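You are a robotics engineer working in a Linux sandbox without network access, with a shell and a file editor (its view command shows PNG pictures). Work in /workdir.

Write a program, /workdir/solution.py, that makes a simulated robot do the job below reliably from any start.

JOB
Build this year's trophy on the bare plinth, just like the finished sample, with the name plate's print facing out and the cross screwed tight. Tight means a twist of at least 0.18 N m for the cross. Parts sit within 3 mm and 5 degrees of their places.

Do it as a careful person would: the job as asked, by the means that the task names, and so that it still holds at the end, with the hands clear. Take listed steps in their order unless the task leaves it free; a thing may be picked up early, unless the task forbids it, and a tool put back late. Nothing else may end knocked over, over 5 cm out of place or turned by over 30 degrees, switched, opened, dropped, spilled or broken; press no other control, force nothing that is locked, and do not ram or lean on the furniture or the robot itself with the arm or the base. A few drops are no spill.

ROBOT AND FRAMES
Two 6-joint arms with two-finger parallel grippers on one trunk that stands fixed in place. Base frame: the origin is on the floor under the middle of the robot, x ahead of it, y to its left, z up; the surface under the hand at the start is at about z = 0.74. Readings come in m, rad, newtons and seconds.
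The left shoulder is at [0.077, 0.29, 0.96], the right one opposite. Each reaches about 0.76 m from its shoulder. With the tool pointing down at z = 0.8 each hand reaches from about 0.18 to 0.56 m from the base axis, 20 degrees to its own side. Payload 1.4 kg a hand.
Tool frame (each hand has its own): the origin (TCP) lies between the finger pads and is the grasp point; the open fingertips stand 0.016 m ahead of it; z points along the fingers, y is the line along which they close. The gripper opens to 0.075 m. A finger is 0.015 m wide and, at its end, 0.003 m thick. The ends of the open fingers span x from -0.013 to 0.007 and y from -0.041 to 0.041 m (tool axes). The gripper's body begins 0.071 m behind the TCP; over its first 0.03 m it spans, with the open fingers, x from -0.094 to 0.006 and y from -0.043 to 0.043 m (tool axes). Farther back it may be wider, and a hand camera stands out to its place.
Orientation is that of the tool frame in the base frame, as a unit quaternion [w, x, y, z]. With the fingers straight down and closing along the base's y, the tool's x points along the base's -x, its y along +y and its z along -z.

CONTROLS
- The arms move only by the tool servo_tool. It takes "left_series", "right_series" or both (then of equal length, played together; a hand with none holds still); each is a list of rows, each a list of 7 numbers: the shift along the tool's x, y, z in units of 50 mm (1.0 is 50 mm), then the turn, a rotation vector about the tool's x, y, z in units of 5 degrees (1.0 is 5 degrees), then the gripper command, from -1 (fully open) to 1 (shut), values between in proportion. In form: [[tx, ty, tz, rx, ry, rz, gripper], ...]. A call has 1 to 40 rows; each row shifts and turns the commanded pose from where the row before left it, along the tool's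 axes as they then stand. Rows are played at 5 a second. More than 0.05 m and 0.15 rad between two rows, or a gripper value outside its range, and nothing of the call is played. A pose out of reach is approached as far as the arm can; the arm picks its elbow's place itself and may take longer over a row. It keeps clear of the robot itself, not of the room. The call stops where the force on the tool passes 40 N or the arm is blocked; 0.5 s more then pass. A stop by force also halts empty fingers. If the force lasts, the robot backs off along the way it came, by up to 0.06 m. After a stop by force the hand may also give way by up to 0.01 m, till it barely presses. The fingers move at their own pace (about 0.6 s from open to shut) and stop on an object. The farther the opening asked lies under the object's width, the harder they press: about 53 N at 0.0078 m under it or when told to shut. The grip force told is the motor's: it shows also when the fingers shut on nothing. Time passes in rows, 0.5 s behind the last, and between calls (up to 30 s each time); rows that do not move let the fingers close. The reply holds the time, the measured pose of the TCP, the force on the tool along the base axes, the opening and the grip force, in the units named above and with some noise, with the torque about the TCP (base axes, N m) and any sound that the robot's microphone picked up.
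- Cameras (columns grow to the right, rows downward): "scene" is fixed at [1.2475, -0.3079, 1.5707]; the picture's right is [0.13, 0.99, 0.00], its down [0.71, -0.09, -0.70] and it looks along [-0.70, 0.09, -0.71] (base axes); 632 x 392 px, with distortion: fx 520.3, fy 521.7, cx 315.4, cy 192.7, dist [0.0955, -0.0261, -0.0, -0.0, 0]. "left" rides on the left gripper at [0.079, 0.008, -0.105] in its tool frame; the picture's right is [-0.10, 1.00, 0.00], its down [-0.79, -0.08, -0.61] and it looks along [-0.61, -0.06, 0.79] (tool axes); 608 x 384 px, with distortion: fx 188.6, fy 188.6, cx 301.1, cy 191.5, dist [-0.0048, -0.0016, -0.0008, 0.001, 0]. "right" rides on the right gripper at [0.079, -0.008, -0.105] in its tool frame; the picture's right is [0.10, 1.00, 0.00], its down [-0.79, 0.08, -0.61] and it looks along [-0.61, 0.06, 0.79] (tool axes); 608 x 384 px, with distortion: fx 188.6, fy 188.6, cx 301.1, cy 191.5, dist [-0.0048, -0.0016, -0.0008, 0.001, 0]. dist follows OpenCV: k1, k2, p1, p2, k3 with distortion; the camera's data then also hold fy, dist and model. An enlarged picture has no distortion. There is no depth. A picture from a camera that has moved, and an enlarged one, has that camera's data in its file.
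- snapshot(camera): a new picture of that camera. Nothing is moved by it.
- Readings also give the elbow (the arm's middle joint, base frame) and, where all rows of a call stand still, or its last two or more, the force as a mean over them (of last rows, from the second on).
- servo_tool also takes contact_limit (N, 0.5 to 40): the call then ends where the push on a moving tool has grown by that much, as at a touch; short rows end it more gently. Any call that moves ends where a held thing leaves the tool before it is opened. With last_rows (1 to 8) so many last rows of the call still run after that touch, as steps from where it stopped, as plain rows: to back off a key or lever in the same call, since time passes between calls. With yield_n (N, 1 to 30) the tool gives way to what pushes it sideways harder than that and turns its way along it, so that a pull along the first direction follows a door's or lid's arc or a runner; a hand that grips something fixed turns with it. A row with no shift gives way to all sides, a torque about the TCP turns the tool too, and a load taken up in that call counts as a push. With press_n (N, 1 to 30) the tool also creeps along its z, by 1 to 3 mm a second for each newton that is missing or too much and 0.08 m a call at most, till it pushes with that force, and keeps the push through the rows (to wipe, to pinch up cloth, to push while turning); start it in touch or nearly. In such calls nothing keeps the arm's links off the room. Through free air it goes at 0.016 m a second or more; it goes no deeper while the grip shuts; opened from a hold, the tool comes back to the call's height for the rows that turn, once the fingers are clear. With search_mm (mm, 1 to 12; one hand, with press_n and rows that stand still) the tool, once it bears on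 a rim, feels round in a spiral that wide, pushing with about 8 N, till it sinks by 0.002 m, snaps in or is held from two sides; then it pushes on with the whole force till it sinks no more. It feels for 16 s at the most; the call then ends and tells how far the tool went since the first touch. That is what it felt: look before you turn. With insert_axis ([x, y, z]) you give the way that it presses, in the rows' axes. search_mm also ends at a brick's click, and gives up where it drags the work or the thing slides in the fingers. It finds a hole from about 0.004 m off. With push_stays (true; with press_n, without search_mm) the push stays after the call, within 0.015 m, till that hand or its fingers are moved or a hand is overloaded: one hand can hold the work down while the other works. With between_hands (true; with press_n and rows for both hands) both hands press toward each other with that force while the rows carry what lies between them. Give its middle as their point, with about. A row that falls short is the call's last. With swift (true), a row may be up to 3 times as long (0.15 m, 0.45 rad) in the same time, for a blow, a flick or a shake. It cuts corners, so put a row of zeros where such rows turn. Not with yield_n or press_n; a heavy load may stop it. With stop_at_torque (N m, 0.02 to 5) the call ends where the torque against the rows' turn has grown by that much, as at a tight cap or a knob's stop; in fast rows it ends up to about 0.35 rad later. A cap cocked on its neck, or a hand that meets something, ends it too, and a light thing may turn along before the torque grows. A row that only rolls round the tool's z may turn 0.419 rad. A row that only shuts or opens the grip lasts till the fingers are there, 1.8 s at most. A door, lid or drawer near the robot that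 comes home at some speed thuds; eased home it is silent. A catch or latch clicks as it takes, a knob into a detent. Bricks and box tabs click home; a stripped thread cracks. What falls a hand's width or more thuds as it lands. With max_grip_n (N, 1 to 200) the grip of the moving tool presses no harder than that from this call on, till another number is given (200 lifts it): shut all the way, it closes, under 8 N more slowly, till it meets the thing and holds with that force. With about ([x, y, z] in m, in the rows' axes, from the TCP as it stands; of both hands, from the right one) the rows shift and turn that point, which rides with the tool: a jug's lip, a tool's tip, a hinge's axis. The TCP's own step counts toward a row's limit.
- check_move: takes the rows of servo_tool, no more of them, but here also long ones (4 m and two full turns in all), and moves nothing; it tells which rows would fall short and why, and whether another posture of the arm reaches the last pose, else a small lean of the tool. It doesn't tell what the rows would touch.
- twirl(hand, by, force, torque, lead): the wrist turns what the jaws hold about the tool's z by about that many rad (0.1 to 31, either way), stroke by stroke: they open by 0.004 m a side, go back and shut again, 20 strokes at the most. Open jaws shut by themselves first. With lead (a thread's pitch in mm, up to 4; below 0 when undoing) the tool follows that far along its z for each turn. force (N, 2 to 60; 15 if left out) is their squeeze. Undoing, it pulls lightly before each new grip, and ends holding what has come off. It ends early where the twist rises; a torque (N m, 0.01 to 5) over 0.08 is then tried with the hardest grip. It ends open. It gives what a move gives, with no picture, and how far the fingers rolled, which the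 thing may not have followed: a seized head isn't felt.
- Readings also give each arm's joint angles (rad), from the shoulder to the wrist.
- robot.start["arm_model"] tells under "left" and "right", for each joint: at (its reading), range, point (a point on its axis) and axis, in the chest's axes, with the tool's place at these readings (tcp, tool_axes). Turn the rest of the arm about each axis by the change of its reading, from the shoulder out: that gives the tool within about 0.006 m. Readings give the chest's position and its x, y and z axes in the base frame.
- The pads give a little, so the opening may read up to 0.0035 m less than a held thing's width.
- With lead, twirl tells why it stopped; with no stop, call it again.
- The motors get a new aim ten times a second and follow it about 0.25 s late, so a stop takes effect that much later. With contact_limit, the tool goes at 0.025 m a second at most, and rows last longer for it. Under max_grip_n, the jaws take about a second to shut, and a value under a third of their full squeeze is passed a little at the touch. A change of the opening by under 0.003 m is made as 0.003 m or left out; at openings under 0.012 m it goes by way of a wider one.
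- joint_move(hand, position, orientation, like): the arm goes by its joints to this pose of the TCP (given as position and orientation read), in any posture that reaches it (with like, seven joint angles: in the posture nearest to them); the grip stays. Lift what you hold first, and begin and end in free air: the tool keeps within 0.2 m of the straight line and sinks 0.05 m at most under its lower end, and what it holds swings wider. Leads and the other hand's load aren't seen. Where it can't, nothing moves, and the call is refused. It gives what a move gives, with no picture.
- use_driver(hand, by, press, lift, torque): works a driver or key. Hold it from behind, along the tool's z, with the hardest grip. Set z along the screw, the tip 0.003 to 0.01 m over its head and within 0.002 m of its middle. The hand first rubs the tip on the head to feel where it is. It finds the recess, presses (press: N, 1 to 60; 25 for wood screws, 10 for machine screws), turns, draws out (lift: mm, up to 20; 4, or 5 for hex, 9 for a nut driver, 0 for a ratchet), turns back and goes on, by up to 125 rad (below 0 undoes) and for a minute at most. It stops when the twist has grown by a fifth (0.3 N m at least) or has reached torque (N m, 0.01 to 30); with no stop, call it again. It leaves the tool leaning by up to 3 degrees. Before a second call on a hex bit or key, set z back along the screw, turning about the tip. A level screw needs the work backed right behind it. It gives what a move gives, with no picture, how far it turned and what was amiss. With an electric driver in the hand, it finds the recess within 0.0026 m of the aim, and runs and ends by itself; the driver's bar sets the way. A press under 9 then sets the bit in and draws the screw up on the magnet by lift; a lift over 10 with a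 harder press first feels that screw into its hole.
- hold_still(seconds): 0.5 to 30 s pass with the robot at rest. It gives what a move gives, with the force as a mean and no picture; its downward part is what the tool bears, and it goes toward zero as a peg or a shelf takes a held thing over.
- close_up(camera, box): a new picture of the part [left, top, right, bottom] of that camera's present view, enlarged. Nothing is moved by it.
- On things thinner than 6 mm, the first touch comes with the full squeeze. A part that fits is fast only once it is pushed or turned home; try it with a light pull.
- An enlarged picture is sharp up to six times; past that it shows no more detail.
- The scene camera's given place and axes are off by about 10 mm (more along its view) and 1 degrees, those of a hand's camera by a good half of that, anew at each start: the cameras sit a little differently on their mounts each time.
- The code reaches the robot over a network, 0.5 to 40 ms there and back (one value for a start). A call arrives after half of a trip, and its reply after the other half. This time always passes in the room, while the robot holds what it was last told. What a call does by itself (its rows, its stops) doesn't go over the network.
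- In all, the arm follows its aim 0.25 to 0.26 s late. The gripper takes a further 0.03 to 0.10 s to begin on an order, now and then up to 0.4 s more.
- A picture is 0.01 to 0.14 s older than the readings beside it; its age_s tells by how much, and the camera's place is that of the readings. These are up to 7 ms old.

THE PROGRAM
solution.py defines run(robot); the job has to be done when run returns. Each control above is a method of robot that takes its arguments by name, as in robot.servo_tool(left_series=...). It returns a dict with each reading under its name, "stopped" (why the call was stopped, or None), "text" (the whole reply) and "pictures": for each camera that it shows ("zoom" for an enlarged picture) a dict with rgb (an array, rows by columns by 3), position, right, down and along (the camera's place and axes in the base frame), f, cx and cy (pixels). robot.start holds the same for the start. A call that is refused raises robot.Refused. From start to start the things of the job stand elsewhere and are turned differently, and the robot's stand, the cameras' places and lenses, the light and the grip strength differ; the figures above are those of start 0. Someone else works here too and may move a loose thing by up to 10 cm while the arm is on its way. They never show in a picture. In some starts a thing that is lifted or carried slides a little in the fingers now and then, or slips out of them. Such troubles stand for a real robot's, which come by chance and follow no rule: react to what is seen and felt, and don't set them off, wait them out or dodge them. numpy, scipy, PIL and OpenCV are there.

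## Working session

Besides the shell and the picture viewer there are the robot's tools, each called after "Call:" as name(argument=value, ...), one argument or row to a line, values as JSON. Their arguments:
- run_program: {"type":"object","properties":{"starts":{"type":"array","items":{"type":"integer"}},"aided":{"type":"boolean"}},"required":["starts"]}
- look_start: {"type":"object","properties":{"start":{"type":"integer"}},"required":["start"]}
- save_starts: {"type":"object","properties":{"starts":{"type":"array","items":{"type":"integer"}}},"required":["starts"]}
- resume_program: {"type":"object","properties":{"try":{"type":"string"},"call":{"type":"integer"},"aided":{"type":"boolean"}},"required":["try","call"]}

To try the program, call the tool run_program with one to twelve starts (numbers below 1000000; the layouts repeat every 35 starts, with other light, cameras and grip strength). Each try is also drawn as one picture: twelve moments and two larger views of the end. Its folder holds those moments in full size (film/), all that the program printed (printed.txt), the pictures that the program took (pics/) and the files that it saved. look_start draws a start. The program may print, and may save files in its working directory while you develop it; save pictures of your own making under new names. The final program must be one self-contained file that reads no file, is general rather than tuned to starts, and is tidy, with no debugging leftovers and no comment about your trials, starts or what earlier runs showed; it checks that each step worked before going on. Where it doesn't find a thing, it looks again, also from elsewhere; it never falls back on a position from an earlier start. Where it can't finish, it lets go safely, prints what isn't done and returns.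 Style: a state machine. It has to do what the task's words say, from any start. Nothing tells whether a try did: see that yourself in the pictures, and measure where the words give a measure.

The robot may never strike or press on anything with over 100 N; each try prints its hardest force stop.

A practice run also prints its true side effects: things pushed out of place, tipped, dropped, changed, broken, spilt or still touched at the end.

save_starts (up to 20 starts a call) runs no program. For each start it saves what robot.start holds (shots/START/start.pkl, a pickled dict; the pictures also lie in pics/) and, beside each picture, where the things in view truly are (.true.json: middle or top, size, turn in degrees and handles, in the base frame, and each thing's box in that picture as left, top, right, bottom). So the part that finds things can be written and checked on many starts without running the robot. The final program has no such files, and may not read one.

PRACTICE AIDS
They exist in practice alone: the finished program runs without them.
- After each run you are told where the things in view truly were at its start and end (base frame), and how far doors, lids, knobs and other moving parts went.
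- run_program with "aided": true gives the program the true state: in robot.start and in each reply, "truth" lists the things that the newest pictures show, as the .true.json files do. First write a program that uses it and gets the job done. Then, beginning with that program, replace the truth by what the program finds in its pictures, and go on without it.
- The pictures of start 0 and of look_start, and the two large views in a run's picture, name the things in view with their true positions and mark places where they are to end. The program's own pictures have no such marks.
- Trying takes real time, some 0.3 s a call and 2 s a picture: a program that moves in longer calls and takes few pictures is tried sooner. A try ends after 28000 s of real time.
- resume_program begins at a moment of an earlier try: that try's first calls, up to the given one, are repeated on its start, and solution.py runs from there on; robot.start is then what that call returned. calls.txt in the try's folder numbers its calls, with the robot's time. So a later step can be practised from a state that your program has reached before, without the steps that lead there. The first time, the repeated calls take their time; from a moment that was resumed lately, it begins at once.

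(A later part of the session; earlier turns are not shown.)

View /workdir/v/a.png

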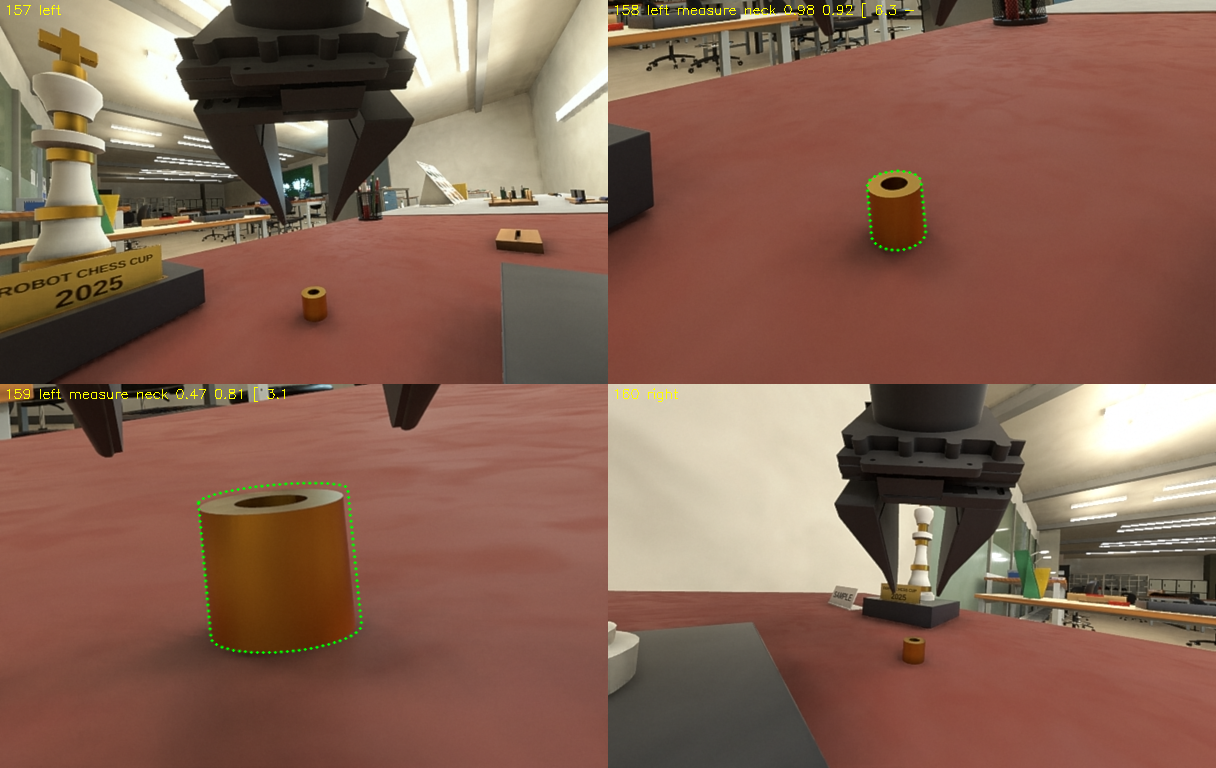

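Call:
run_program(
  starts=[370,371,372,373,374,375,376,377,378,379,380,361],
)

```text
start 370: the program ran to its end; ended at 1447 s after 951 calls; force stops 0; side effects: none; picture: runs/064_start370/film.png
truly, at the start (base frame, m): round foot middle [0.443, -0.244, 0.747], turned -107.0 degrees; large ring middle [0.441, 0.208, 0.745], turned -62.0 degrees; cone middle [0.422, 0.4, 0.753], turned -170.0 degrees; medium ring middle [0.658, -0.163, 0.745], turned -104.0 degrees; stem middle [0.301, -0.139, 0.757], turned -173.0 degrees; small ring middle [0.322, 0.049, 0.745], turned -132.0 degrees; collar middle [0.644, 0.241, 0.747], turned 30.0 degrees; neck middle [0.64, -0.044, 0.747], turned -103.0 degrees; crown middle [0.308, 0.167, 0.756], turned -4.0 degrees; name plate middle [0.552, -0.274, 0.76], turned -84.0 degrees; cross middle [0.447, -0.084, 0.748], turned -77.0 degrees; bare plinth middle [0.47, 0.04, 0.84], turned -90.0 degrees; plate holder middle [0.552, -0.274, 0.746], turned -84.0 degrees
truly, at the end (base frame, m): round foot middle [0.478, 0.04, 0.777], turned -76.0 degrees; large ring middle [0.478, 0.04, 0.789], turned -81.0 degrees; cone middle [0.478, 0.04, 0.807], turned 143.0 degrees; medium ring middle [0.479, 0.04, 0.824], turned -80.0 degrees; stem middle [0.479, 0.04, 0.846], turned 159.0 degrees; small ring middle [0.478, 0.04, 0.868], turned 180.0 degrees; collar middle [0.478, 0.04, 0.88], turned -16.0 degrees; neck middle [0.479, 0.04, 0.894], turned -94.0 degrees; crown middle [0.478, 0.04, 0.917], turned 14.0 degrees; name plate middle [0.418, 0.04, 0.778], turned -90.0 degrees; cross middle [0.478, 0.04, 0.952], turned -93.0 degrees; plate holder middle [0.552, -0.274, 0.746], turned -84.0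 degrees
The trophy is built and its cross is tight.
real time 3384

start 371: the program ran to its end; ended at 1467 s after 974 calls; force stops 0; side effects: none; picture: runs/064_start371/film.png
truly, at the start (base frame, m): round foot middle [0.261, -0.385, 0.747], turned 89.0 degrees; large ring middle [0.379, 0.221, 0.745], turned 139.0 degrees; cone middle [0.27, 0.294, 0.753], turned 4.0 degrees; medium ring middle [0.291, -0.04, 0.745], turned -161.0 degrees; stem middle [0.502, -0.472, 0.757], turned 117.0 degrees; small ring middle [0.341, 0.063, 0.745], turned -60.0 degrees; collar middle [0.511, 0.003, 0.747], turned -28.0 degrees; neck middle [0.4, 0.074, 0.747], turned 148.0 degrees; crown middle [0.577, -0.11, 0.756], turned -14.0 degrees; name plate middle [0.619, -0.423, 0.76], turned -67.0 degrees; cross middle [0.375, -0.266, 0.748], turned -31.0 degrees; bare plinth middle [0.42, -0.11, 0.84], turned -90.0 degrees; plate holder middle [0.619, -0.423, 0.746], turned -67.0 degrees
truly, at the end (base frame, m): round foot middle [0.428, -0.11, 0.777], turned -144.0 degrees; large ring middle [0.428, -0.111, 0.789], turned 95.0 degrees; cone middle [0.428, -0.11, 0.807], turned 30.0 degrees; medium ring middle [0.428, -0.11, 0.824], turned -140.0 degrees; stem middle [0.429, -0.11, 0.846], turned 164.0 degrees; small ring middle [0.428, -0.11, 0.868], turned -72.0 degrees; collar middle [0.428, -0.111, 0.88], turned -50.0 degrees; neck middle [0.429, -0.11, 0.894], turned 125.0 degrees; crown middle [0.428, -0.111, 0.917], turned -21.0 degrees; name plate middle [0.368, -0.11, 0.778], turned -90.0 degrees; cross middle [0.428, -0.11, 0.952], turned -21.0 degrees; bare plinth middle [0.42, -0.11, 0.84], turned -90.0 degrees
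The trophy is built and its cross is tight.
real time 3319

start 372: the program ran to its end; ended at 1485 s after 1006 calls; force stops 0; side effects: none; picture: runs/064_start372/film.png
truly, at the start (base frame, m): round foot middle [0.504, -0.363, 0.747], turned 117.0 degrees; large ring middle [0.411, 0.168, 0.745], turned -52.0 degrees; cone middle [0.489, 0.112, 0.753], turned -133.0 degrees; medium ring middle [0.328, -0.263, 0.745], turned -127.0 degrees; stem middle [0.365, -0.116, 0.757], turned -62.0 degrees; small ring middle [0.466, 0.278, 0.745], turned 23.0 degrees; collar middle [0.634, -0.056, 0.747], turned 49.0 degrees; neck middle [0.314, -0.011, 0.747], turned -171.0 degrees; crown middle [0.598, 0.121, 0.756], turned 179.0 degrees; name plate middle [0.45, -0.192, 0.76], turned -56.0 degrees; cross middle [0.319, -0.349, 0.748], turned -24.0 degrees; plate holder middle [0.45, -0.192, 0.746], turned -56.0 degrees; bare plinth middle [0.47, -0.01, 0.84], turned -90.0 degrees
truly, at the end (base frame, m): round foot middle [0.478, -0.01, 0.777], turned 178.0 degrees; large ring middle [0.478, -0.011, 0.789], turned -71.0 degrees; cone middle [0.478, -0.01, 0.807], turned -147.0 degrees; medium ring middle [0.478, -0.01, 0.824], turned -147.0 degrees; stem middle [0.479, -0.01, 0.846], turned -61.0 degrees; small ring middle [0.478, -0.011, 0.868], turned -14.0 degrees; collar middle [0.478, -0.01, 0.88], turned 57.0 degrees; neck middle [0.478, -0.011, 0.894], turned -163.0 degrees; crown middle [0.478, -0.011, 0.917], turned 152.0 degrees; name plate middle [0.418, -0.01, 0.778], turned -90.0 degrees; cross middle [0.478, -0.01, 0.952], turned -26.0 degrees; plate holder middle [0.451, -0.191, 0.746], turned -56.0 degrees
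Trouble in VERIFY: the name plate is not in its place
The trophy is built and its cross is tight.
real time 3441

start 373: the program ran to its end; ended at 1403 s after 936 calls; force stops 0; side effects: none; picture: runs/064_start373/film.png
truly, at the start (base frame, m): round foot middle [0.428, -0.47, 0.747], turned 25.0 degrees; large ring middle [0.475, 0.165, 0.745], turned 170.0 degrees; cone middle [0.339, 0.054, 0.753], turned -127.0 degrees; medium ring middle [0.325, -0.056, 0.745], turned -69.0 degrees; stem middle [0.287, -0.127, 0.757], turned 42.0 degrees; small ring middle [0.419, 0.161, 0.745], turned -85.0 degrees; collar middle [0.609, 0.036, 0.747], turned 166.0 degrees; neck middle [0.397, -0.202, 0.747], turned -146.0 degrees; crown middle [0.536, 0.268, 0.756], turned -76.0 degrees; name plate middle [0.537, -0.252, 0.76], turned -88.0 degrees; cross middle [0.503, 0.092, 0.748], turned 78.0 degrees; bare plinth middle [0.47, -0.06, 0.84], turned -90.0 degrees; plate holder middle [0.537, -0.252, 0.746], turned -88.0 degrees
truly, at the end (base frame, m): round foot middle [0.479, -0.06, 0.777], turned 80.0 degrees; large ring middle [0.479, -0.061, 0.789], turned 146.0 degrees; cone middle [0.478, -0.06, 0.807], turned -124.0 degrees; medium ring middle [0.478, -0.06, 0.825], turned -58.0 degrees; stem middle [0.479, -0.06, 0.846], turned 0.0 degrees; small ring middle [0.478, -0.061, 0.868], turned -108.0 degrees; collar middle [0.478, -0.061, 0.88], turned 162.0 degrees; neck middle [0.478, -0.061, 0.894], turned -129.0 degrees; crown middle [0.478, -0.061, 0.917], turned -121.0 degrees; name plate middle [0.418, -0.06, 0.778], turned -90.0 degrees; cross middle [0.478, -0.06, 0.952], turned -87.0 degrees; plate holder middle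 [0.537, -0.252, 0.746], turned -88.0 degrees; bare plinth middle [0.47, -0.06, 0.84], turned -90.0 degrees
The trophy is built and its cross is tight.
real time 3417

start 374: the program ran to its end; ended at 1386 s after 912 calls; force stops 0; side effects: none; picture: runs/064_start374/film.png
truly, at the start (base frame, m): round foot middle [0.41, -0.278, 0.747], turned -130.0 degrees; large ring middle [0.409, 0.212, 0.745], turned -133.0 degrees; cone middle [0.563, 0.218, 0.753], turned 2.0 degrees; medium ring middle [0.615, -0.255, 0.745], turned -58.0 degrees; stem middle [0.476, -0.155, 0.757], turned -172.0 degrees; small ring middle [0.3, 0.298, 0.745], turned 110.0 degrees; collar middle [0.338, 0.136, 0.747], turned -11.0 degrees; neck middle [0.545, -0.051, 0.747], turned 26.0 degrees; crown middle [0.574, 0.025, 0.756], turned -22.0 degrees; name plate middle [0.519, -0.298, 0.76], turned -70.0 degrees; cross middle [0.477, 0.121, 0.748], turned 41.0 degrees; bare plinth middle [0.42, -0.01, 0.84], turned -90.0 degrees; plate holder middle [0.519, -0.298, 0.746], turned -70.0 degrees
truly, at the end (base frame, m): round foot middle [0.428, -0.01, 0.777], turned -95.0 degrees; large ring middle [0.428, -0.01, 0.789], turned -159.0 degrees; cone middle [0.428, -0.01, 0.807], turned -30.0 degrees; medium ring middle [0.428, -0.01, 0.824], turned -27.0 degrees; stem middle [0.428, -0.01, 0.846], turned -156.0 degrees; small ring middle [0.429, -0.01, 0.868], turned 128.0 degrees; collar middle [0.428, -0.011, 0.88], turned -11.0 degrees; neck middle [0.428, -0.01, 0.894], turned 30.0 degrees; crown middle [0.429, -0.01, 0.917], turned -42.0 degrees; name plate middle [0.368, -0.009, 0.778], turned -90.0 degrees; cross middle [0.428, -0.01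, 0.952], turned -100.0 degrees; plate holder middle [0.519, -0.298, 0.746], turned -70.0 degrees
The trophy is built and its cross is tight.
real time 3436

start 375: the program ran to its end; ended at 1375 s after 892 calls; force stops 0; side effects: none; picture: runs/064_start375/film.png
truly, at the start (base frame, m): round foot middle [0.333, -0.205, 0.747], turned 24.0 degrees; large ring middle [0.297, 0.162, 0.745], turned -70.0 degrees; cone middle [0.358, 0.234, 0.753], turned -123.0 degrees; medium ring middle [0.325, -0.083, 0.745], turned 89.0 degrees; stem middle [0.591, -0.31, 0.757], turned -166.0 degrees; small ring middle [0.51, 0.142, 0.745], turned -146.0 degrees; collar middle [0.251, 0.348, 0.747], turned 103.0 degrees; neck middle [0.684, -0.138, 0.747], turned -100.0 degrees; crown middle [0.389, 0.351, 0.756], turned 125.0 degrees; name plate middle [0.455, -0.316, 0.76], turned -95.0 degrees; cross middle [0.619, 0.127, 0.748], turned -108.0 degrees; bare plinth middle [0.42, 0.04, 0.84], turned -90.0 degrees; plate holder middle [0.455, -0.316, 0.746], turned -95.0 degrees; sample sign middle [0.652, 0.33, 0.76], turned -90.0 degrees
truly, at the end (base frame, m): round foot middle [0.429, 0.04, 0.777], turned 32.0 degrees; large ring middle [0.428, 0.04, 0.789], turned -91.0 degrees; cone middle [0.428, 0.04, 0.807], turned -117.0 degrees; medium ring middle [0.428, 0.04, 0.825], turned 90.0 degrees; stem middle [0.428, 0.04, 0.846], turned -127.0 degrees; small ring middle [0.429, 0.04, 0.868], turned -149.0 degrees; collar middle [0.429, 0.04, 0.88], turned -27.0 degrees; neck middle [0.428, 0.041, 0.894], turned -79.0 degrees; crown middle [0.428, 0.04, 0.917], turned 74.0 degrees; name plate middle [0.368, 0.041, 0.778],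 turned -90.0 degrees; cross middle [0.428, 0.04, 0.952], turned 7.0 degrees; plate holder middle [0.456, -0.316, 0.746], turned -95.0 degrees; bare plinth middle [0.42, 0.04, 0.84], turned -90.0 degrees
The trophy is built and its cross is tight.
real time 3218

start 376: the program ran to its end; ended at 1407 s after 919 calls; force stops 0; side effects: none; picture: runs/064_start376/film.png
truly, at the start (base frame, m): round foot middle [0.369, -0.356, 0.747], turned 27.0 degrees; large ring middle [0.286, -0.17, 0.745], turned 47.0 degrees; cone middle [0.274, 0.072, 0.753], turned 122.0 degrees; medium ring middle [0.59, -0.184, 0.745], turned 166.0 degrees; stem middle [0.258, -0.3, 0.757], turned -38.0 degrees; small ring middle [0.421, 0.145, 0.745], turned -77.0 degrees; collar middle [0.29, -0.069, 0.747], turned -17.0 degrees; neck middle [0.327, -0.289, 0.747], turned -9.0 degrees; crown middle [0.394, 0.087, 0.756], turned -131.0 degrees; name plate middle [0.528, -0.39, 0.76], turned -109.0 degrees; cross middle [0.43, 0.015, 0.748], turned -39.0 degrees; bare plinth middle [0.42, -0.11, 0.84], turned -90.0 degrees; plate holder middle [0.528, -0.39, 0.746], turned -109.0 degrees
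truly, at the end (base frame, m): round foot middle [0.428, -0.11, 0.777], turned 48.0 degrees; large ring middle [0.428, -0.11, 0.789], turned 62.0 degrees; cone middle [0.428, -0.11, 0.807], turned 149.0 degrees; medium ring middle [0.428, -0.11, 0.824], turned 177.0 degrees; stem middle [0.429, -0.11, 0.846], turned 60.0 degrees; small ring middle [0.428, -0.111, 0.868], turned -76.0 degrees; collar middle [0.429, -0.111, 0.88], turned -55.0 degrees; neck middle [0.428, -0.11, 0.894], turned 54.0 degrees; crown middle [0.428, -0.111, 0.917], turned -155.0 degrees; name plate middle [0.368, -0.109, 0.778], turned -90.0 degrees; cross middle [0.428, -0.11, 0.952], turned -108.0 degrees; bare plinth middle [0.42, -0.11, 0.84], turned -90.0 degrees; plate holder middle [0.527, -0.39, 0.746], turned -109.0 degrees
The trophy is built and its cross is tight.
real time 3219

start 377: the program ran to its end; ended at 1365 s after 897 calls; force stops 0; side effects: none; picture: runs/064_start377/film.png
truly, at the start (base frame, m): round foot middle [0.462, -0.186, 0.747], turned -53.0 degrees; large ring middle [0.372, 0.051, 0.745], turned 103.0 degrees; cone middle [0.222, 0.263, 0.753], turned -69.0 degrees; medium ring middle [0.666, -0.396, 0.745], turned 18.0 degrees; stem middle [0.248, -0.102, 0.757], turned -4.0 degrees; small ring middle [0.435, 0.215, 0.745], turned 66.0 degrees; collar middle [0.281, 0.149, 0.747], turned -100.0 degrees; neck middle [0.7, -0.219, 0.747], turned -147.0 degrees; crown middle [0.285, -0.045, 0.756], turned 163.0 degrees; name plate middle [0.475, -0.423, 0.76], turned -113.0 degrees; cross middle [0.268, -0.379, 0.748], turned 45.0 degrees; bare plinth middle [0.42, -0.06, 0.84], turned -90.0 degrees; plate holder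 middle [0.475, -0.423, 0.746], turned -113.0 degrees; finished trophy middle [0.58, 0.011, 0.857], turned -94.0 degrees
truly, at the end (base frame, m): round foot middle [0.428, -0.06, 0.777], turned -41.0 degrees; large ring middle [0.428, -0.06, 0.789], turned 112.0 degrees; cone middle [0.428, -0.06, 0.807], turned -170.0 degrees; medium ring middle [0.428, -0.06, 0.825], turned 58.0 degrees; stem middle [0.428, -0.06, 0.847], turned -49.0 degrees; small ring middle [0.428, -0.061, 0.868], turned 30.0 degrees; collar middle [0.429, -0.06, 0.88], turned -85.0 degrees; neck middle [0.429, -0.061, 0.894], turned -126.0 degrees; crown middle [0.429, -0.061, 0.917], turned 127.0 degrees; name plate middle [0.368, -0.059, 0.778], turned -90.0 degrees; cross middle [0.428, -0.06, 0.952], turned 0.0 degrees; plate holder middle [0.476, -0.423, 0.746], turned -112.0 degrees; bare plinth middle [0.42, -0.06, 0.84], turned -90.0 degrees
The trophy is built and its cross is tight.
real time 3171

start 378: the program ran to its end; ended at 1448 s after 958 calls; force stops 0; side effects: none; picture: runs/064_start378/film.png
truly, at the start (base frame, m): round foot middle [0.279, -0.089, 0.747], turned -22.0 degrees; large ring middle [0.282, 0.039, 0.745], turned -166.0 degrees; cone middle [0.441, 0.217, 0.753], turned -128.0 degrees; medium ring middle [0.539, -0.047, 0.745], turned 84.0 degrees; stem middle [0.462, -0.163, 0.757], turned -72.0 degrees; small ring middle [0.57, 0.077, 0.745], turned 43.0 degrees; collar middle [0.548, 0.138, 0.747], turned -116.0 degrees; neck middle [0.338, -0.345, 0.747], turned 74.0 degrees; crown middle [0.427, 0.315, 0.756], turned -122.0 degrees; name plate middle [0.541, -0.232, 0.76], turned -74.0 degrees; cross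 middle [0.25, -0.25, 0.748], turned -137.0 degrees; bare plinth middle [0.42, -0.06, 0.84], turned -90.0 degrees; plate holder middle [0.541, -0.232, 0.746], turned -74.0 degrees; sample sign middle [0.653, 0.23, 0.76], turned -90.0 degrees
truly, at the end (base frame, m): round foot middle [0.428, -0.06, 0.777], turned 9.0 degrees; large ring middle [0.428, -0.06, 0.789], turned 154.0 degrees; cone middle [0.428, -0.06, 0.807], turned -160.0 degrees; medium ring middle [0.428, -0.06, 0.824], turned 11.0 degrees; stem middle [0.429, -0.06, 0.846], turned -57.0 degrees; small ring middle [0.428, -0.06, 0.868], turned 47.0 degrees; collar middle [0.428, -0.06, 0.88], turned -148.0 degrees; neck middle [0.429, -0.06, 0.894], turned 64.0 degrees; crown middle [0.428, -0.06, 0.917], turned -177.0 degrees; name plate middle [0.368, -0.06, 0.778], turned -90.0 degrees; cross middle [0.428, -0.06, 0.952], turned -105.0 degrees; bare plinth middle [0.42, -0.06, 0.84], turned -90.0 degrees; plate holder middle [0.541, -0.232, 0.746], turned -74.0 degrees
The trophy is built and its cross is tight.
real time 3307

start 379: the program ran to its end; ended at 1527 s after 1012 calls; force stops 0; side effects: none; picture: runs/064_start379/film.png
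truly, at the start (base frame, m): round foot middle [0.407, -0.209, 0.747], turned 3.0 degrees; large ring middle [0.419, 0.069, 0.745], turned -141.0 degrees; cone middle [0.637, 0.189, 0.753], turned 31.0 degrees; medium ring middle [0.358, -0.097, 0.745], turned -48.0 degrees; stem middle [0.544, -0.267, 0.757], turned 7.0 degrees; small ring middle [0.322, 0.092, 0.745], turned -179.0 degrees; collar middle [0.479, 0.185, 0.747], turned 60.0 degrees; neck middle [0.553, -0.448, 0.747], turned -174.0 degrees; crown middle [0.643, -0.04, 0.756], turned -4.0 degrees; name plate middle [0.7, -0.354, 0.76], turned -70.0 degrees; cross middle [0.509, -0.166, 0.748], turned 118.0 degrees; bare plinth middle [0.52, -0.06, 0.84], turned -90.0 degrees
truly, at the end (base frame, m): round foot middle [0.528, -0.06, 0.777], turned 15.0 degrees; large ring middle [0.528, -0.06, 0.789], turned -147.0 degrees; cone middle [0.529, -0.06, 0.807], turned 4.0 degrees; medium ring middle [0.529, -0.06, 0.825], turned -57.0 degrees; stem middle [0.529, -0.06, 0.847], turned 26.0 degrees; small ring middle [0.528, -0.061, 0.868], turned -169.0 degrees; collar middle [0.529, -0.061, 0.88], turned 32.0 degrees; neck middle [0.529, -0.06, 0.894], turned -137.0 degrees; crown middle [0.528, -0.06, 0.917], turned -37.0 degrees; name plate middle [0.468, -0.059, 0.778], turned -90.0 degrees; cross middle [0.528, -0.06, 0.952], turned -3.0 degrees
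The trophy is built and its cross is tight.
real time 3402

start 380: the program ran to its end; ended at 1380 s after 902 calls; force stops 0; side effects: none; picture: runs/064_start380/film.png
truly, at the start (base frame, m): round foot middle [0.254, -0.247, 0.747], turned -75.0 degrees; large ring middle [0.485, -0.118, 0.745], turned 46.0 degrees; cone middle [0.27, -0.002, 0.753], turned 150.0 degrees; medium ring middle [0.367, -0.187, 0.745], turned 166.0 degrees; stem middle [0.563, -0.103, 0.757], turned 115.0 degrees; small ring middle [0.517, 0.293, 0.745], turned -173.0 degrees; collar middle [0.386, 0.371, 0.747], turned -58.0 degrees; neck middle [0.546, -0.021, 0.747], turned 45.0 degrees; crown middle [0.256, 0.188, 0.756], turned -104.0 degrees; name plate middle [0.601, -0.235, 0.76], turned -91.0 degrees; cross middle [0.303, -0.072, 0.748], turned 173.0 degrees; bare plinth middle [0.42, 0.04, 0.84], turned -90.0 degrees; finished trophy middle [0.594, 0.132, 0.857], turned -77.0 degrees
truly, at the end (base frame, m): round foot middle [0.428, 0.04, 0.777], turned 21.0 degrees; large ring middle [0.428, 0.04, 0.789], turned 65.0 degrees; cone middle [0.428, 0.04, 0.807], turned -176.0 degrees; medium ring middle [0.428, 0.04, 0.824], turned -175.0 degrees; stem middle [0.428, 0.04, 0.846], turned 134.0 degrees; small ring middle [0.428, 0.04, 0.868], turned 148.0 degrees; collar middle [0.428, 0.04, 0.88], turned -111.0 degrees; neck middle [0.429, 0.04, 0.894], turned 51.0 degrees; crown middle [0.428, 0.04, 0.917], turned -72.0 degrees; name plate middle [0.368, 0.041, 0.778], turned -90.0 degrees; cross middle [0.428, 0.04, 0.952], turned -16.0 degrees; bare plinth middle [0.42, 0.04, 0.84], turned -90.0 degrees
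The trophy is built and its cross is tight.
real time 3166

start 361: the program ran to its end; ended at 1336 s after 870 calls; force stops 0; side effects: none; picture: runs/064_start361/film.png
truly, at the start (base frame, m): round foot middle [0.327, -0.362, 0.747], turned -27.0 degrees; large ring middle [0.269, -0.05, 0.745], turned -39.0 degrees; cone middle [0.32, 0.311, 0.753], turned 82.0 degrees; medium ring middle [0.39, -0.219, 0.745], turned -175.0 degrees; stem middle [0.43, -0.268, 0.757], turned -101.0 degrees; small ring middle [0.478, 0.237, 0.745], turned 58.0 degrees; collar middle [0.493, -0.126, 0.747], turned -8.0 degrees; neck middle [0.361, -0.147, 0.747], turned -91.0 degrees; crown middle [0.341, 0.119, 0.756], turned -96.0 degrees; name plate middle [0.625, -0.181, 0.76], turned -125.0 degrees; cross middle [0.313, -0.267, 0.748], turned -160.0 degrees; bare plinth middle [0.42, -0.01, 0.84], turned -90.0 degrees; finished trophy middle [0.576, 0.102, 0.857], turned -89.0 degrees; plate holder middle [0.625, -0.181, 0.746], turned -125.0 degrees; sample sign middle [0.653, 0.28, 0.76], turned -90.0 degrees
truly, at the end (base frame, m): round foot middle [0.428, -0.011, 0.777], turned 52.0 degrees; large ring middle [0.429, -0.01, 0.789], turned -4.0 degrees; cone middle [0.428, -0.01, 0.807], turned 85.0 degrees; medium ring middle [0.428, -0.011, 0.824], turned -143.0 degrees; stem middle [0.429, -0.01, 0.846], turned -72.0 degrees; small ring middle [0.428, -0.011, 0.868], turned 23.0 degrees; collar middle [0.429, -0.01, 0.88], turned 2.0 degrees; neck middle [0.429, -0.01, 0.894], turned -85.0 degrees; crown middle [0.428, -0.01, 0.917], turned -112.0 degrees; name plate middle [0.368, -0.01, 0.778], turned -90.0 degrees;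 cross middle [0.428, -0.01, 0.952], turned -11.0 degrees
The trophy is built and its cross is tight.
real time 3158
```

```bash
cd /workdir && grep -n -B14 -A22 "not in its place" runs/064_start372/log.txt | sed 's/  */ /g' | cut -c1-170; for r in runs/064_*; do grep -h "in place name plate" $r/log.txt | tail -1; done
```

```text
73-151[49] == VERIFY name plate
74-152[50] plinth 0.98 [-0.57 -1.26 -0.38 -1.81 2.59 -2.92]
75-153[51] in slot [0.8 0.07 0.11 0.99 0.16]
76-153[51] measure name plate 0.99 0.96 [ -0.4 1.1 0.3 0.9 121.6 -1.2]
77-153[51] print 3391.37 -1.00 0.30 0.01 0.72312874
78-153[51] in place name plate [ -0.4 1.1 0.3 0.9 121.6 -1.2]
79-153[51] watch 422 False 1.93 [ 0.14 0.09 -0.06] 113.21
80-156[52] plinth 0.94 [-0.32 -0.62 -0.16 -3.01 1.24 -2.55]
81-157[53] in slot [0.79 0.46 0.37 0.97 0.32]
82-157[53] measure name plate 0.97 0.99 [-0.5 0.8 0. -0. 97.9 -0.8]
83-157[53] print 948.49 -1.00 0.29 0.00 1.0
84-157[53] in place name plate [-0.5 0.8 0. -0. 97.9 -0.8]
85-159[53] watch 481 True 2.00 [ 0.09 -0.11 -0.06] 67.37
86-162[54] plinth 0.99 [-0.14 2.1 -1.79 2.26 3.81 4.07]
87:162[54] TROUBLE the name plate is not in its place
88-162[54] == RECOVER name plate
89-168[54] == CHOOSE name plate
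90-168[54] == READ_PLATE name plate
91-175[55] measure name plate 0.99 0.96 [-1.4 3.5 0.5 11. 8. 20. ]
92-175[55] print 2122.02 -1.00 0.28 0.00 0.59883857
93-175[55] == PICK name plate
94-175[55] pick name plate right 45.00 1.18 2.38 0.07 up [-0.11 0.01 0.99] at [ 0.41 -0. 0.76] pad [ 0. -0. 24.]
95-182[57] measure name plate 0.99 0.96 [ 1.5 -4.2 0.4 -7.8 -12.7 -15. ]
96-182[57] print 2270.48 -1.00 0.32 0.01 0.69665366
97-185[58] measure name plate 0.96 0.93 [-0. 0.2 -0.4 0.2 -2.6 -5.2]
98-185[58] print 4183.43 -1.00 0.30 0.01 0.47252667
99-185[58] settle [-0.7 -0.3 0.3 -0.1 -0.2 -0.3]
100-187[58] settle [-0.8 -0.1 0.4 -0.1 -0.1 -0. ]
101-188[58] closed 69.40 70.07
102-190[58] == ROUTE name plate
103-191[59] measure name plate 0.93 0.92 [ 0.6 -0.1 -0.1 -3.2 -65.9 -12.3]
104-191[59] print 5998.48 -1.00 0.31 0.00 0.9991361
105-191[59] == INSERT_PLATE name plate
106-194[60] measure name plate 0.90 0.92 [-0.3 -0.1 -0. 2.2 11.3 17.5]
107-194[60] print 6042.35 -1.00 0.30 0.00 0.9999655
108-195[61] plate 0.96 hold [-0.2 -0. 0. -3.7 2. -8.3]
109-195[61] slot 1.00 miss [ 1.5 1.7 38.6 0.1 15.6 16.5]
866[220] in place name plate [-0.   0.5  0.   0.2 -3.8 -2.8]
947[230] in place name plate [ -0.    0.   -0.   -1.8 -19.3   7.6]
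970[235] in place name plate [-0.  -0.  -0.  -0.1 -2.  -0.3]
1002[241] in place name plate [-0.  -0.7  0.  -0.5 -2.1 -1.3]
932[236] in place name plate [-0.   0.1 -0.  -0.7  0.   0.3]
908[220] in place name plate [ 0.   0.5 -0.   0.5  3.1  0.3]
888[234] in place name plate [ 0.  -0.1 -0.   0.5  7.3  2.2]
915[226] in place name plate [-0.   0.7 -0.   0.4 -1.4 -2.1]
893[220] in place name plate [ 0.   0.4 -0.  -0.6 10.6  2.5]
954[227] in place name plate [ 0.  -0.1  0.  -0.4 -1.8 -0.6]
1008[238] in place name plate [ 0.  -0.2 -0.   0.4  9.9 -1. ]
898[218] in place name plate [ -0.    0.3  -0.   -0.3 -14.6   0.3]
```

```bash
cd /workdir && python3 build.py /tmp/tidy.py && grep -n "^# ---\|^class " /tmp/tidy.py
```

```text
unused: []
undefined: set()
long: [] lines 2617
suspect: []
25:# ---------------------------------------------------------------- geometry
101:# ---------------------------------------------------------------- the things, in mm
103:class Shape:
116:class TurnedPart(Shape):
262:# ---------------------------------------------------------------- pictures
264:class View:
441:class Fit:
491:# ---------------------------------------------------------------- the arms' geometry
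506:class Linkage:
627:# ---------------------------------------------------------------- one arm
643:class Trouble(Exception):
675:class Arm:
978:# ---------------------------------------------------------------- finding things in pictures
1055:class Calibration:
1305:# ---------------------------------------------------------------- the table, and ways to take things
1339:class Bench:
1687:# ---------------------------------------------------------------- looking about
1699:class Lookout:
2018:# ---------------------------------------------------------------- the job
2027:class State(Enum):
2047:class Job:
```

```bash
cd /workdir && sed -n 2018,2330p /tmp/tidy.py
```

```text
# ---------------------------------------------------------------- the job

CARRYING_GRIP, HARDEST_GRIP = 30, 200       # newtons
HOLDING_DOWN = 22                           # newtons on the plinth while the cross is turned
TIGHT = 0.3                                 # N m as read, well above what the job asks
HOVER = 6 * MM                              # things are aligned this far above their way in
PATIENCE = 14                               # troubles with one thing before the job is given up


class State(Enum):
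    CALIBRATE = auto()
    SURVEY = auto()
    CHOOSE = auto()
    READ_PLATE = auto()
    PICK = auto()
    SWEEP = auto()
    ROUTE = auto()
    SET_DOWN = auto()
    INSERT_PLATE = auto()
    THREAD = auto()
    START_CROSS = auto()
    VERIFY = auto()
    TIGHTEN = auto()
    INSPECT = auto()
    RECOVER = auto()
    FINISH = auto()
    DONE = auto()


class Job:
    """The state machine. Each state is a method that returns the next state or raises Trouble."""

    def __init__(self, robot):
        self.robot = robot
        self.arms = [Arm(robot, side) for side in ("left", "right")]
        self.arms[0].other, self.arms[1].other = self.arms[::-1]
        self.bench = Bench()
        self.lookout = Lookout(self.arms, self.bench)
        self.state = State.CALIBRATE
        self.name = None            # the thing that is being worked on
        self.arm = self.arms[0]     # the arm that works on it
        self.hold = None            # its pose in that hand, while it is held
        self.width = 0.0            # the opening with which it was taken
        self.engaged = False        # it is on the rod or in the slot, though still held
        self.unsure = False         # it has left the hand and has not been seen since
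        self.seen_plinth = None     # the plinth's pose as that arm reckons places
        self.watched_plinth = None  # its pose in the other arm's camera, while that watches the plate
        self.fumbles = 0            # picks since the fingers last closed on something
        self.tight = False
        self.faults = []            # the things that the last inspection did not find in place
        self.picks, self.misses, self.troubles = Counter(), Counter(), Counter()

    def run(self):
        while self.state is not State.DONE:
            try:
                self.state = getattr(self, self.state.name.lower())()
            except (Trouble, self.robot.Refused) as trouble:
                print("Trouble in %s: %s" % (self.state.name, trouble))
                self.troubles[self.name] += 1
                self.state = State.RECOVER if self.troubles[self.name] < PATIENCE + 3 else State.FINISH

    @property
    def held(self):
        """The pose of the thing in the hand."""
        return self.arm.tool @ self.hold

    @property
    def by_faces(self):
        """Is the name plate pinched by its faces? The pads then keep it square, and their camera sees it edge-on."""
        return self.name == "name plate" and self.width < 0.006

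    @property
    def hopeless(self):
        return max(self.troubles[self.name], self.picks[self.name]) >= PATIENCE

    # -------- finding

    def calibrate(self):
        self.lookout.calibrate()
        return State.SURVEY

    def survey(self):
        self.lookout.survey(list(SHAPES))
        return State.CHOOSE

    def choose(self):
        bench = self.bench
        name = next((name for name in SHAPES if name not in bench.built), None)
        if self.hopeless and (name is None or name == self.name):
            return State.FINISH
        if name is None:
            return State.INSPECT if self.tight else State.TIGHTEN
        self.name = name
        if name not in bench.loose:
            self.lookout.survey([name], bench.last_seen.get(name, bench.plinth)[:3, 3])
        if name not in bench.loose:
            self.unsure = name in bench.fallen
            raise Trouble("the %s was not found" % name)
        return State.READ_PLATE if name == "name plate" and name in bench.fallen else State.PICK

    def read_plate(self):
        self.lookout.read_print(self.name)
        return State.PICK

    # -------- taking and leaving

    def pick(self):
        """Comes down on the thing, measures it twice on the way, closes the fingers and lifts it."""
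        bench, name = self.bench, self.name
        self.picks[name] += 1
        self.fumbles += 1
        grasps = [grasp for frame in lookalikes(name, bench.loose[name]) for grasp in plan_grasps(self.arms, bench, name, frame)]
        on_its_head = name == "name plate" and bench.loose[name][2, 2] < -0.9
        stuck = self.fumbles in (5, 8) if grasps else self.fumbles > 1
        if on_its_head and self.fumbles % 2 or stuck and bench.shapes[name] is SHAPES[name]:
            return State.SWEEP
        if not grasps:
            del bench.loose[name]
            raise Trouble("no hand can get at the %s" % name)
        whim = max(self.troubles[name], self.picks[name] - 3)       # what has failed is tried in other ways
        _, arm, frame, hold, opening = min(grasps, key=lambda grasp: grasp.cost + whim * self.lookout.random.random())
        self.arm, tool = arm, frame @ inverse(hold)
        bench.enter(name, frame)
        self.lookout.rest(arm.other, bench.obstacles())
        arm.set_opening(opening)
        arm.go(arm.posture(shifted(tool, APPROACH * UP)), bench.obstacles())
        self.lookout.scan(arm)
        if bench.loose.get(name) is not frame or arm.clearance(arm.posture(tool), bench.beside(name, frame)[0], alone=True)[0] < 0.002:
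            return State.CHOOSE
        if not self.sight_loose(0.012, 0.06) and arm.sees(arm.joints, apply(frame, SHAPES[name].corners), bench.things([name])).all():
            del bench.loose[name]
            self.lookout.scan(arm)
            raise Trouble("the %s is not where it was" % name)
        tool = bench.loose[name] @ inverse(hold)
        if not workable(arm, [tool], (0, APPROACH), 0.0)[0]:
            return State.CHOOSE
        points = apply(bench.loose[name], SHAPES[name].points)
        snug = name in bench.fallen and opening - np.ptp(points @ tool[:3, 1]) < 0.012
        hover = max(0.004, snug * (points[:, 2].max() + 0.003 - apply(tool, FINGER_CORNERS)[:, 2].min()))
        arm.glide([shifted(tool, lift * UP) for lift in (max(0.034, hover), hover)])
        self.sight_loose(0.003, 0.03)
        if hover > 0.004:
            tool = bench.loose[name] @ inverse(hold)
            arm.settle(shifted(tool, hover * UP), gauge_of((0.0008, 0.0008, 0.002)), PAD_POINT)
            arm.glide([tool], 0.004)
        arm.settle(bench.loose[name] @ inverse(hold), gauge_of((0.0012, 0.0012, 0.0008)), PAD_POINT)
        if np.ptp(SHAPES[name].points @ frame[2, :3]) < 0.006:
            arm.sink(arm.tool[:3, 3], 2 * SKIM)
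        self.take()
        return State.ROUTE

    def sweep(self):
        """Pushes a thing with the tips of the shut fingers: out of a corner, or over if it is the plate on its head."""
        bench, name = self.bench, self.name
        frame = bench.loose.pop(name)
        arm, tool, shift = plan_sweep(self.arms, bench, name, frame)
        bench.enter(name, frame)
        self.arm = arm
        self.lookout.rest(arm.other, bench.obstacles())
        arm.set_opening(0, max_grip_n=CARRYING_GRIP)
        arm.go(arm.posture(shifted(tool, APPROACH * UP)), bench.obstacles())
        self.sight_loose(0.012, 0.06)
        tool = shifted(tool, (bench.loose.pop(name) - frame)[:3, 3])
        bench.fallen.add(name)
        bench.last_seen[name] = shifted(frame, shift)
        arm.glide([shifted(tool, 0.02 * UP)])
        arm.settle(shifted(tool, 0.02 * UP), gauge_of((0.002, 0.002, 0.002), 0.05), PAD_POINT)
        arm.glide([shifted(tool, each) for each in (-SKIM * UP, shift - SKIM * UP, shift + APPROACH * UP)], 0.006)
        arm.set_opening(WIDEST)
        self.lookout.scan(arm)
        return State.CHOOSE

    def sight_loose(self, shift, swing):
        """Measures anew where the thing lies, before the hand takes it. False if it is not seen."""
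        bench, name = self.bench, self.name
        frame = bench.loose[name]
        seen = self.lookout.measure(self.arm, name, frame, shift, looseness(name, frame, swing))
        if seen is not None:
            bench.enter(name, levelled(name, seen))
            if np.linalg.norm(turn_vector(seen[:3, :3].T @ frame[:3, :3])) > 0.2:
                raise Trouble("the %s lies otherwise than it seemed" % name)
        return seen is not None

    def take(self):
        """Closes the fingers on the thing and lifts it until its camera sees all of it."""
        arm, bench, name = self.arm, self.bench, self.name
        arm.set_opening(0, max_grip_n=CARRYING_GRIP)
        frame = bench.loose.pop(name)
        hold, self.width = inverse(arm.tool) @ frame, arm.opening
        across = apply(hold, SHAPES[name].points)[:, 1]
        if not 0.001 < arm.opening < np.ptp(across) + 0.003:
            raise Trouble("the fingers did not close on the %s" % name)
        self.fumbles = 0
        self.hold, arm.weight = shifted(hold, (0, -(across.min() + across.max()) / 2, 0)), SHAPES[name].weight
        if name == "name plate" and name not in bench.fallen:
            bench.fallen.add(name)
            bench.enter("holder", frame)
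        for lift in (APPROACH, 0.03, 0.03):
            arm.glide([shifted(arm.tool, lift * UP)])
            if arm.sees(arm.joints, apply(self.held, SHAPES[name].corners), opening=0.2, alone=True).all():
                break

    def check_hold(self):
        """Measures how the thing sits in the fingers."""
        arm, shape, hold, tilts = self.arm, SHAPES[self.name], self.hold, np.full(3, 13.0)
        if arm.opening < 0.5 * self.width:
            raise Trouble("the %s has left the hand" % self.name)
        if self.by_faces:
            hold, tilts = pivoted(hold, np.cross(hold[:3, 0], [0, np.sign(hold[1, 0]), 0])), tilts * (1, 0.08, 0.3)
        for shift, swing in ((0.003, 0), (0.008, 0), (0.008, 0.2), (0.008, -0.2), (0.008, 0.45), (0.008, -0.45)):
            seen = self.lookout.measure(arm, self.name, arm.tool @ pivoted(hold, (0, swing, 0)), shift, tilts * shift, 1.1)
            if seen is not None:
                self.hold = inverse(arm.tool) @ seen
                arm.load = np.c_[apply(self.hold, shape.middle)[None], np.linalg.norm(shape.points - shape.middle, axis=1).max()]
                return
        raise Trouble("the %s is not seen in the hand" % self.name)

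    def route(self):
        """Decides what is to be done with the thing in the hand."""
        self.check_hold()
        if not deliverable(self.arm, self.bench, self.name, self.hold[None], self.width, 0.4)[0]:
            return State.SET_DOWN
        return {"name plate": State.INSERT_PLATE, "cross": State.START_CROSS}.get(self.name, State.THREAD)

    def release(self):
        self.bench.last_seen[self.name] = self.held
        self.unsure = np.linalg.norm((self.held - self.bench.plinth @ goal_on_plinth(self.name))[:2, 3]) < 0.02
        self.hold, self.engaged = None, False
        self.arm.load, self.arm.weight = None, 0.0
        self.arm.set_opening(self.width + 0.016)

    def set_down(self):
        """Leaves the thing on free table, where it can be taken better."""
        arm, bench, name = self.arm, self.bench, self.name
        frame = plan_relay(arm, bench, name, self.hold)
        tool = frame @ inverse(self.hold)
        self.lookout.rest(arm.other, bench.obstacles())
        arm.go(arm.posture(shifted(tool, APPROACH * UP)), bench.obstacles())
        with suppress(Trouble):
            self.check_hold()
        if np.trace(self.held[:3, :3].T @ frame[:3, :3]) < 2.5:
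            raise Trouble("the %s sits otherwise in the hand than it seemed" % name)
        tool = frame @ inverse(self.hold)
        arm.glide([shifted(tool, 0.008 * UP)], free=True)
        arm.settle(shifted(tool, 0.006 * UP), gauge_of((0.005, 0.005, 0.003), 0.1), PAD_POINT)
        arm.sink(frame[:3, 3], 0.01)
        self.release()
        if not usual(name, frame):
            bench.fallen.add(name)
        arm.glide([shifted(arm.tool, APPROACH * UP)])
        self.lookout.scan(arm)
        return State.CHOOSE

    def enter(self, sight, tolerances, yaw, depth):
        """Aligns the held thing over its way in and lowers it by the shoulder alone.

        sight tells the thing's pose at the way in and its height above that. Returns what it tells afterwards.
        After repeated misses the aim goes round the measured place, which may be a little off.
        """
        arm, misses = self.arm, self.misses[self.name]
        aside = np.interp(misses, (1, 2, 10), (0, 0.0005, 0.0008)) * level(2.4 * (misses - 2))
        for allowance in np.linspace(1.4, 2.6, 9):
            goal, height = sight()
            entry = arm.posture(shifted(goal, aside) @ inverse(self.hold))
            gauge = gauge_of((*tolerances, 0.002), yaw, arm.linkage.jacobian(entry, goal[:3, 3])[:3, 1])
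            hover = arm.linkage.forward(entry + HOVER * arm.shoulder_lift(entry, goal[:3, 3]))
            miss = gauge @ np.r_[(hover @ self.hold - self.held)[:3, 3], turn_vector(hover[:3, :3] @ arm.tool[:3, :3].T)]
            if np.linalg.norm(miss[:2]) < allowance and np.abs(miss[2:]).max() < allowance + 0.4:
                arm.sink(goal[:3, 3], height + depth)
                return sight()
            arm.settle(hover, gauge, self.hold[:3, 3])
        raise Trouble("the %s did not come to rest over its place" % self.name)

    # -------- the name plate

    def watch_plate(self, plate):
        """How the held plate is shifted and turned in its own plane from a pose on the plinth, as the other arm sees it."""
        watcher = self.arm.other
        guess = watcher.camera @ self.watched_plinth @ plate
        seen = self.lookout.measure(watcher, "name plate", guess, 0.003, (0.08, 0.02, 0.01))
        eye = apply(inverse(guess), watcher.camera[:3, 3])
        if seen is None or abs(unit(eye)[0]) < 0.2:
            return np.eye(4)
        change = inverse(guess) @ seen
        if np.trace(change[:3, :3]) < 2:
            self.hold = self.hold @ change
            raise Trouble("the name plate is held the wrong way round")
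        ray = apply(change, PLATE.middle) - eye
        return shifted(swung(PLATE, turn(twist(change)[3:] * (1, 0, 0))), eye - ray * eye[0] / ray[0] - PLATE.middle)

    def sight_slot(self, shift=0.003):
        """The plate's pose at the slot's mouth, as the carrying arm reckons places, and how far its higher end is above that.

        Close to the brass rim the plate's edges are unclear, so its hold is renewed only higher up.
        """
        arm, into, plinth = self.arm, inverse(self.arm.camera), self.seen_plinth
        view = arm.look(np.vstack([apply(plinth, PLINTH_POINTS), apply(self.held, PLATE.corners)]), 1.1)
        plate, height = into @ self.held, apply(inverse(plinth), self.held[:3, 3])[2]
        if not self.by_faces:
            foot = [apply(plate, block((-2, 2), (-36, 36), (-1, max(1, -height / MM))))] if height < 0.005 else []
            fit = fit_thing(view, PLATE, plate, 0.002, 0.02, arm.finger_covers() + foot)
            if fit.support < 0.5:
                raise Trouble("the name plate was not found in the picture")
            plate, self.hold = fit.frame, self.hold if foot else arm.mount @ fit.frame
        slot = fit_plinth(view, into @ plinth, shift, 0.015, arm.finger_covers() + [apply(plate, PLATE.points)], self.bench.built)
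        self.bench.plinth_lost = slot.support < 0.6
        if self.bench.plinth_lost:
            raise Trouble("the slot was not found in the picture")
        self.seen_plinth = arm.camera @ slot.frame
        if self.watched_plinth is not None and not 0 < height < 0.009:
            plate = plate @ self.watch_plate(inverse(slot.frame) @ plate)
            self.hold = self.hold if height <= 0 else arm.mount @ plate
        ends = apply(inverse(slot.frame) @ plate, block((0,), (-35, 35), (0,)))
```

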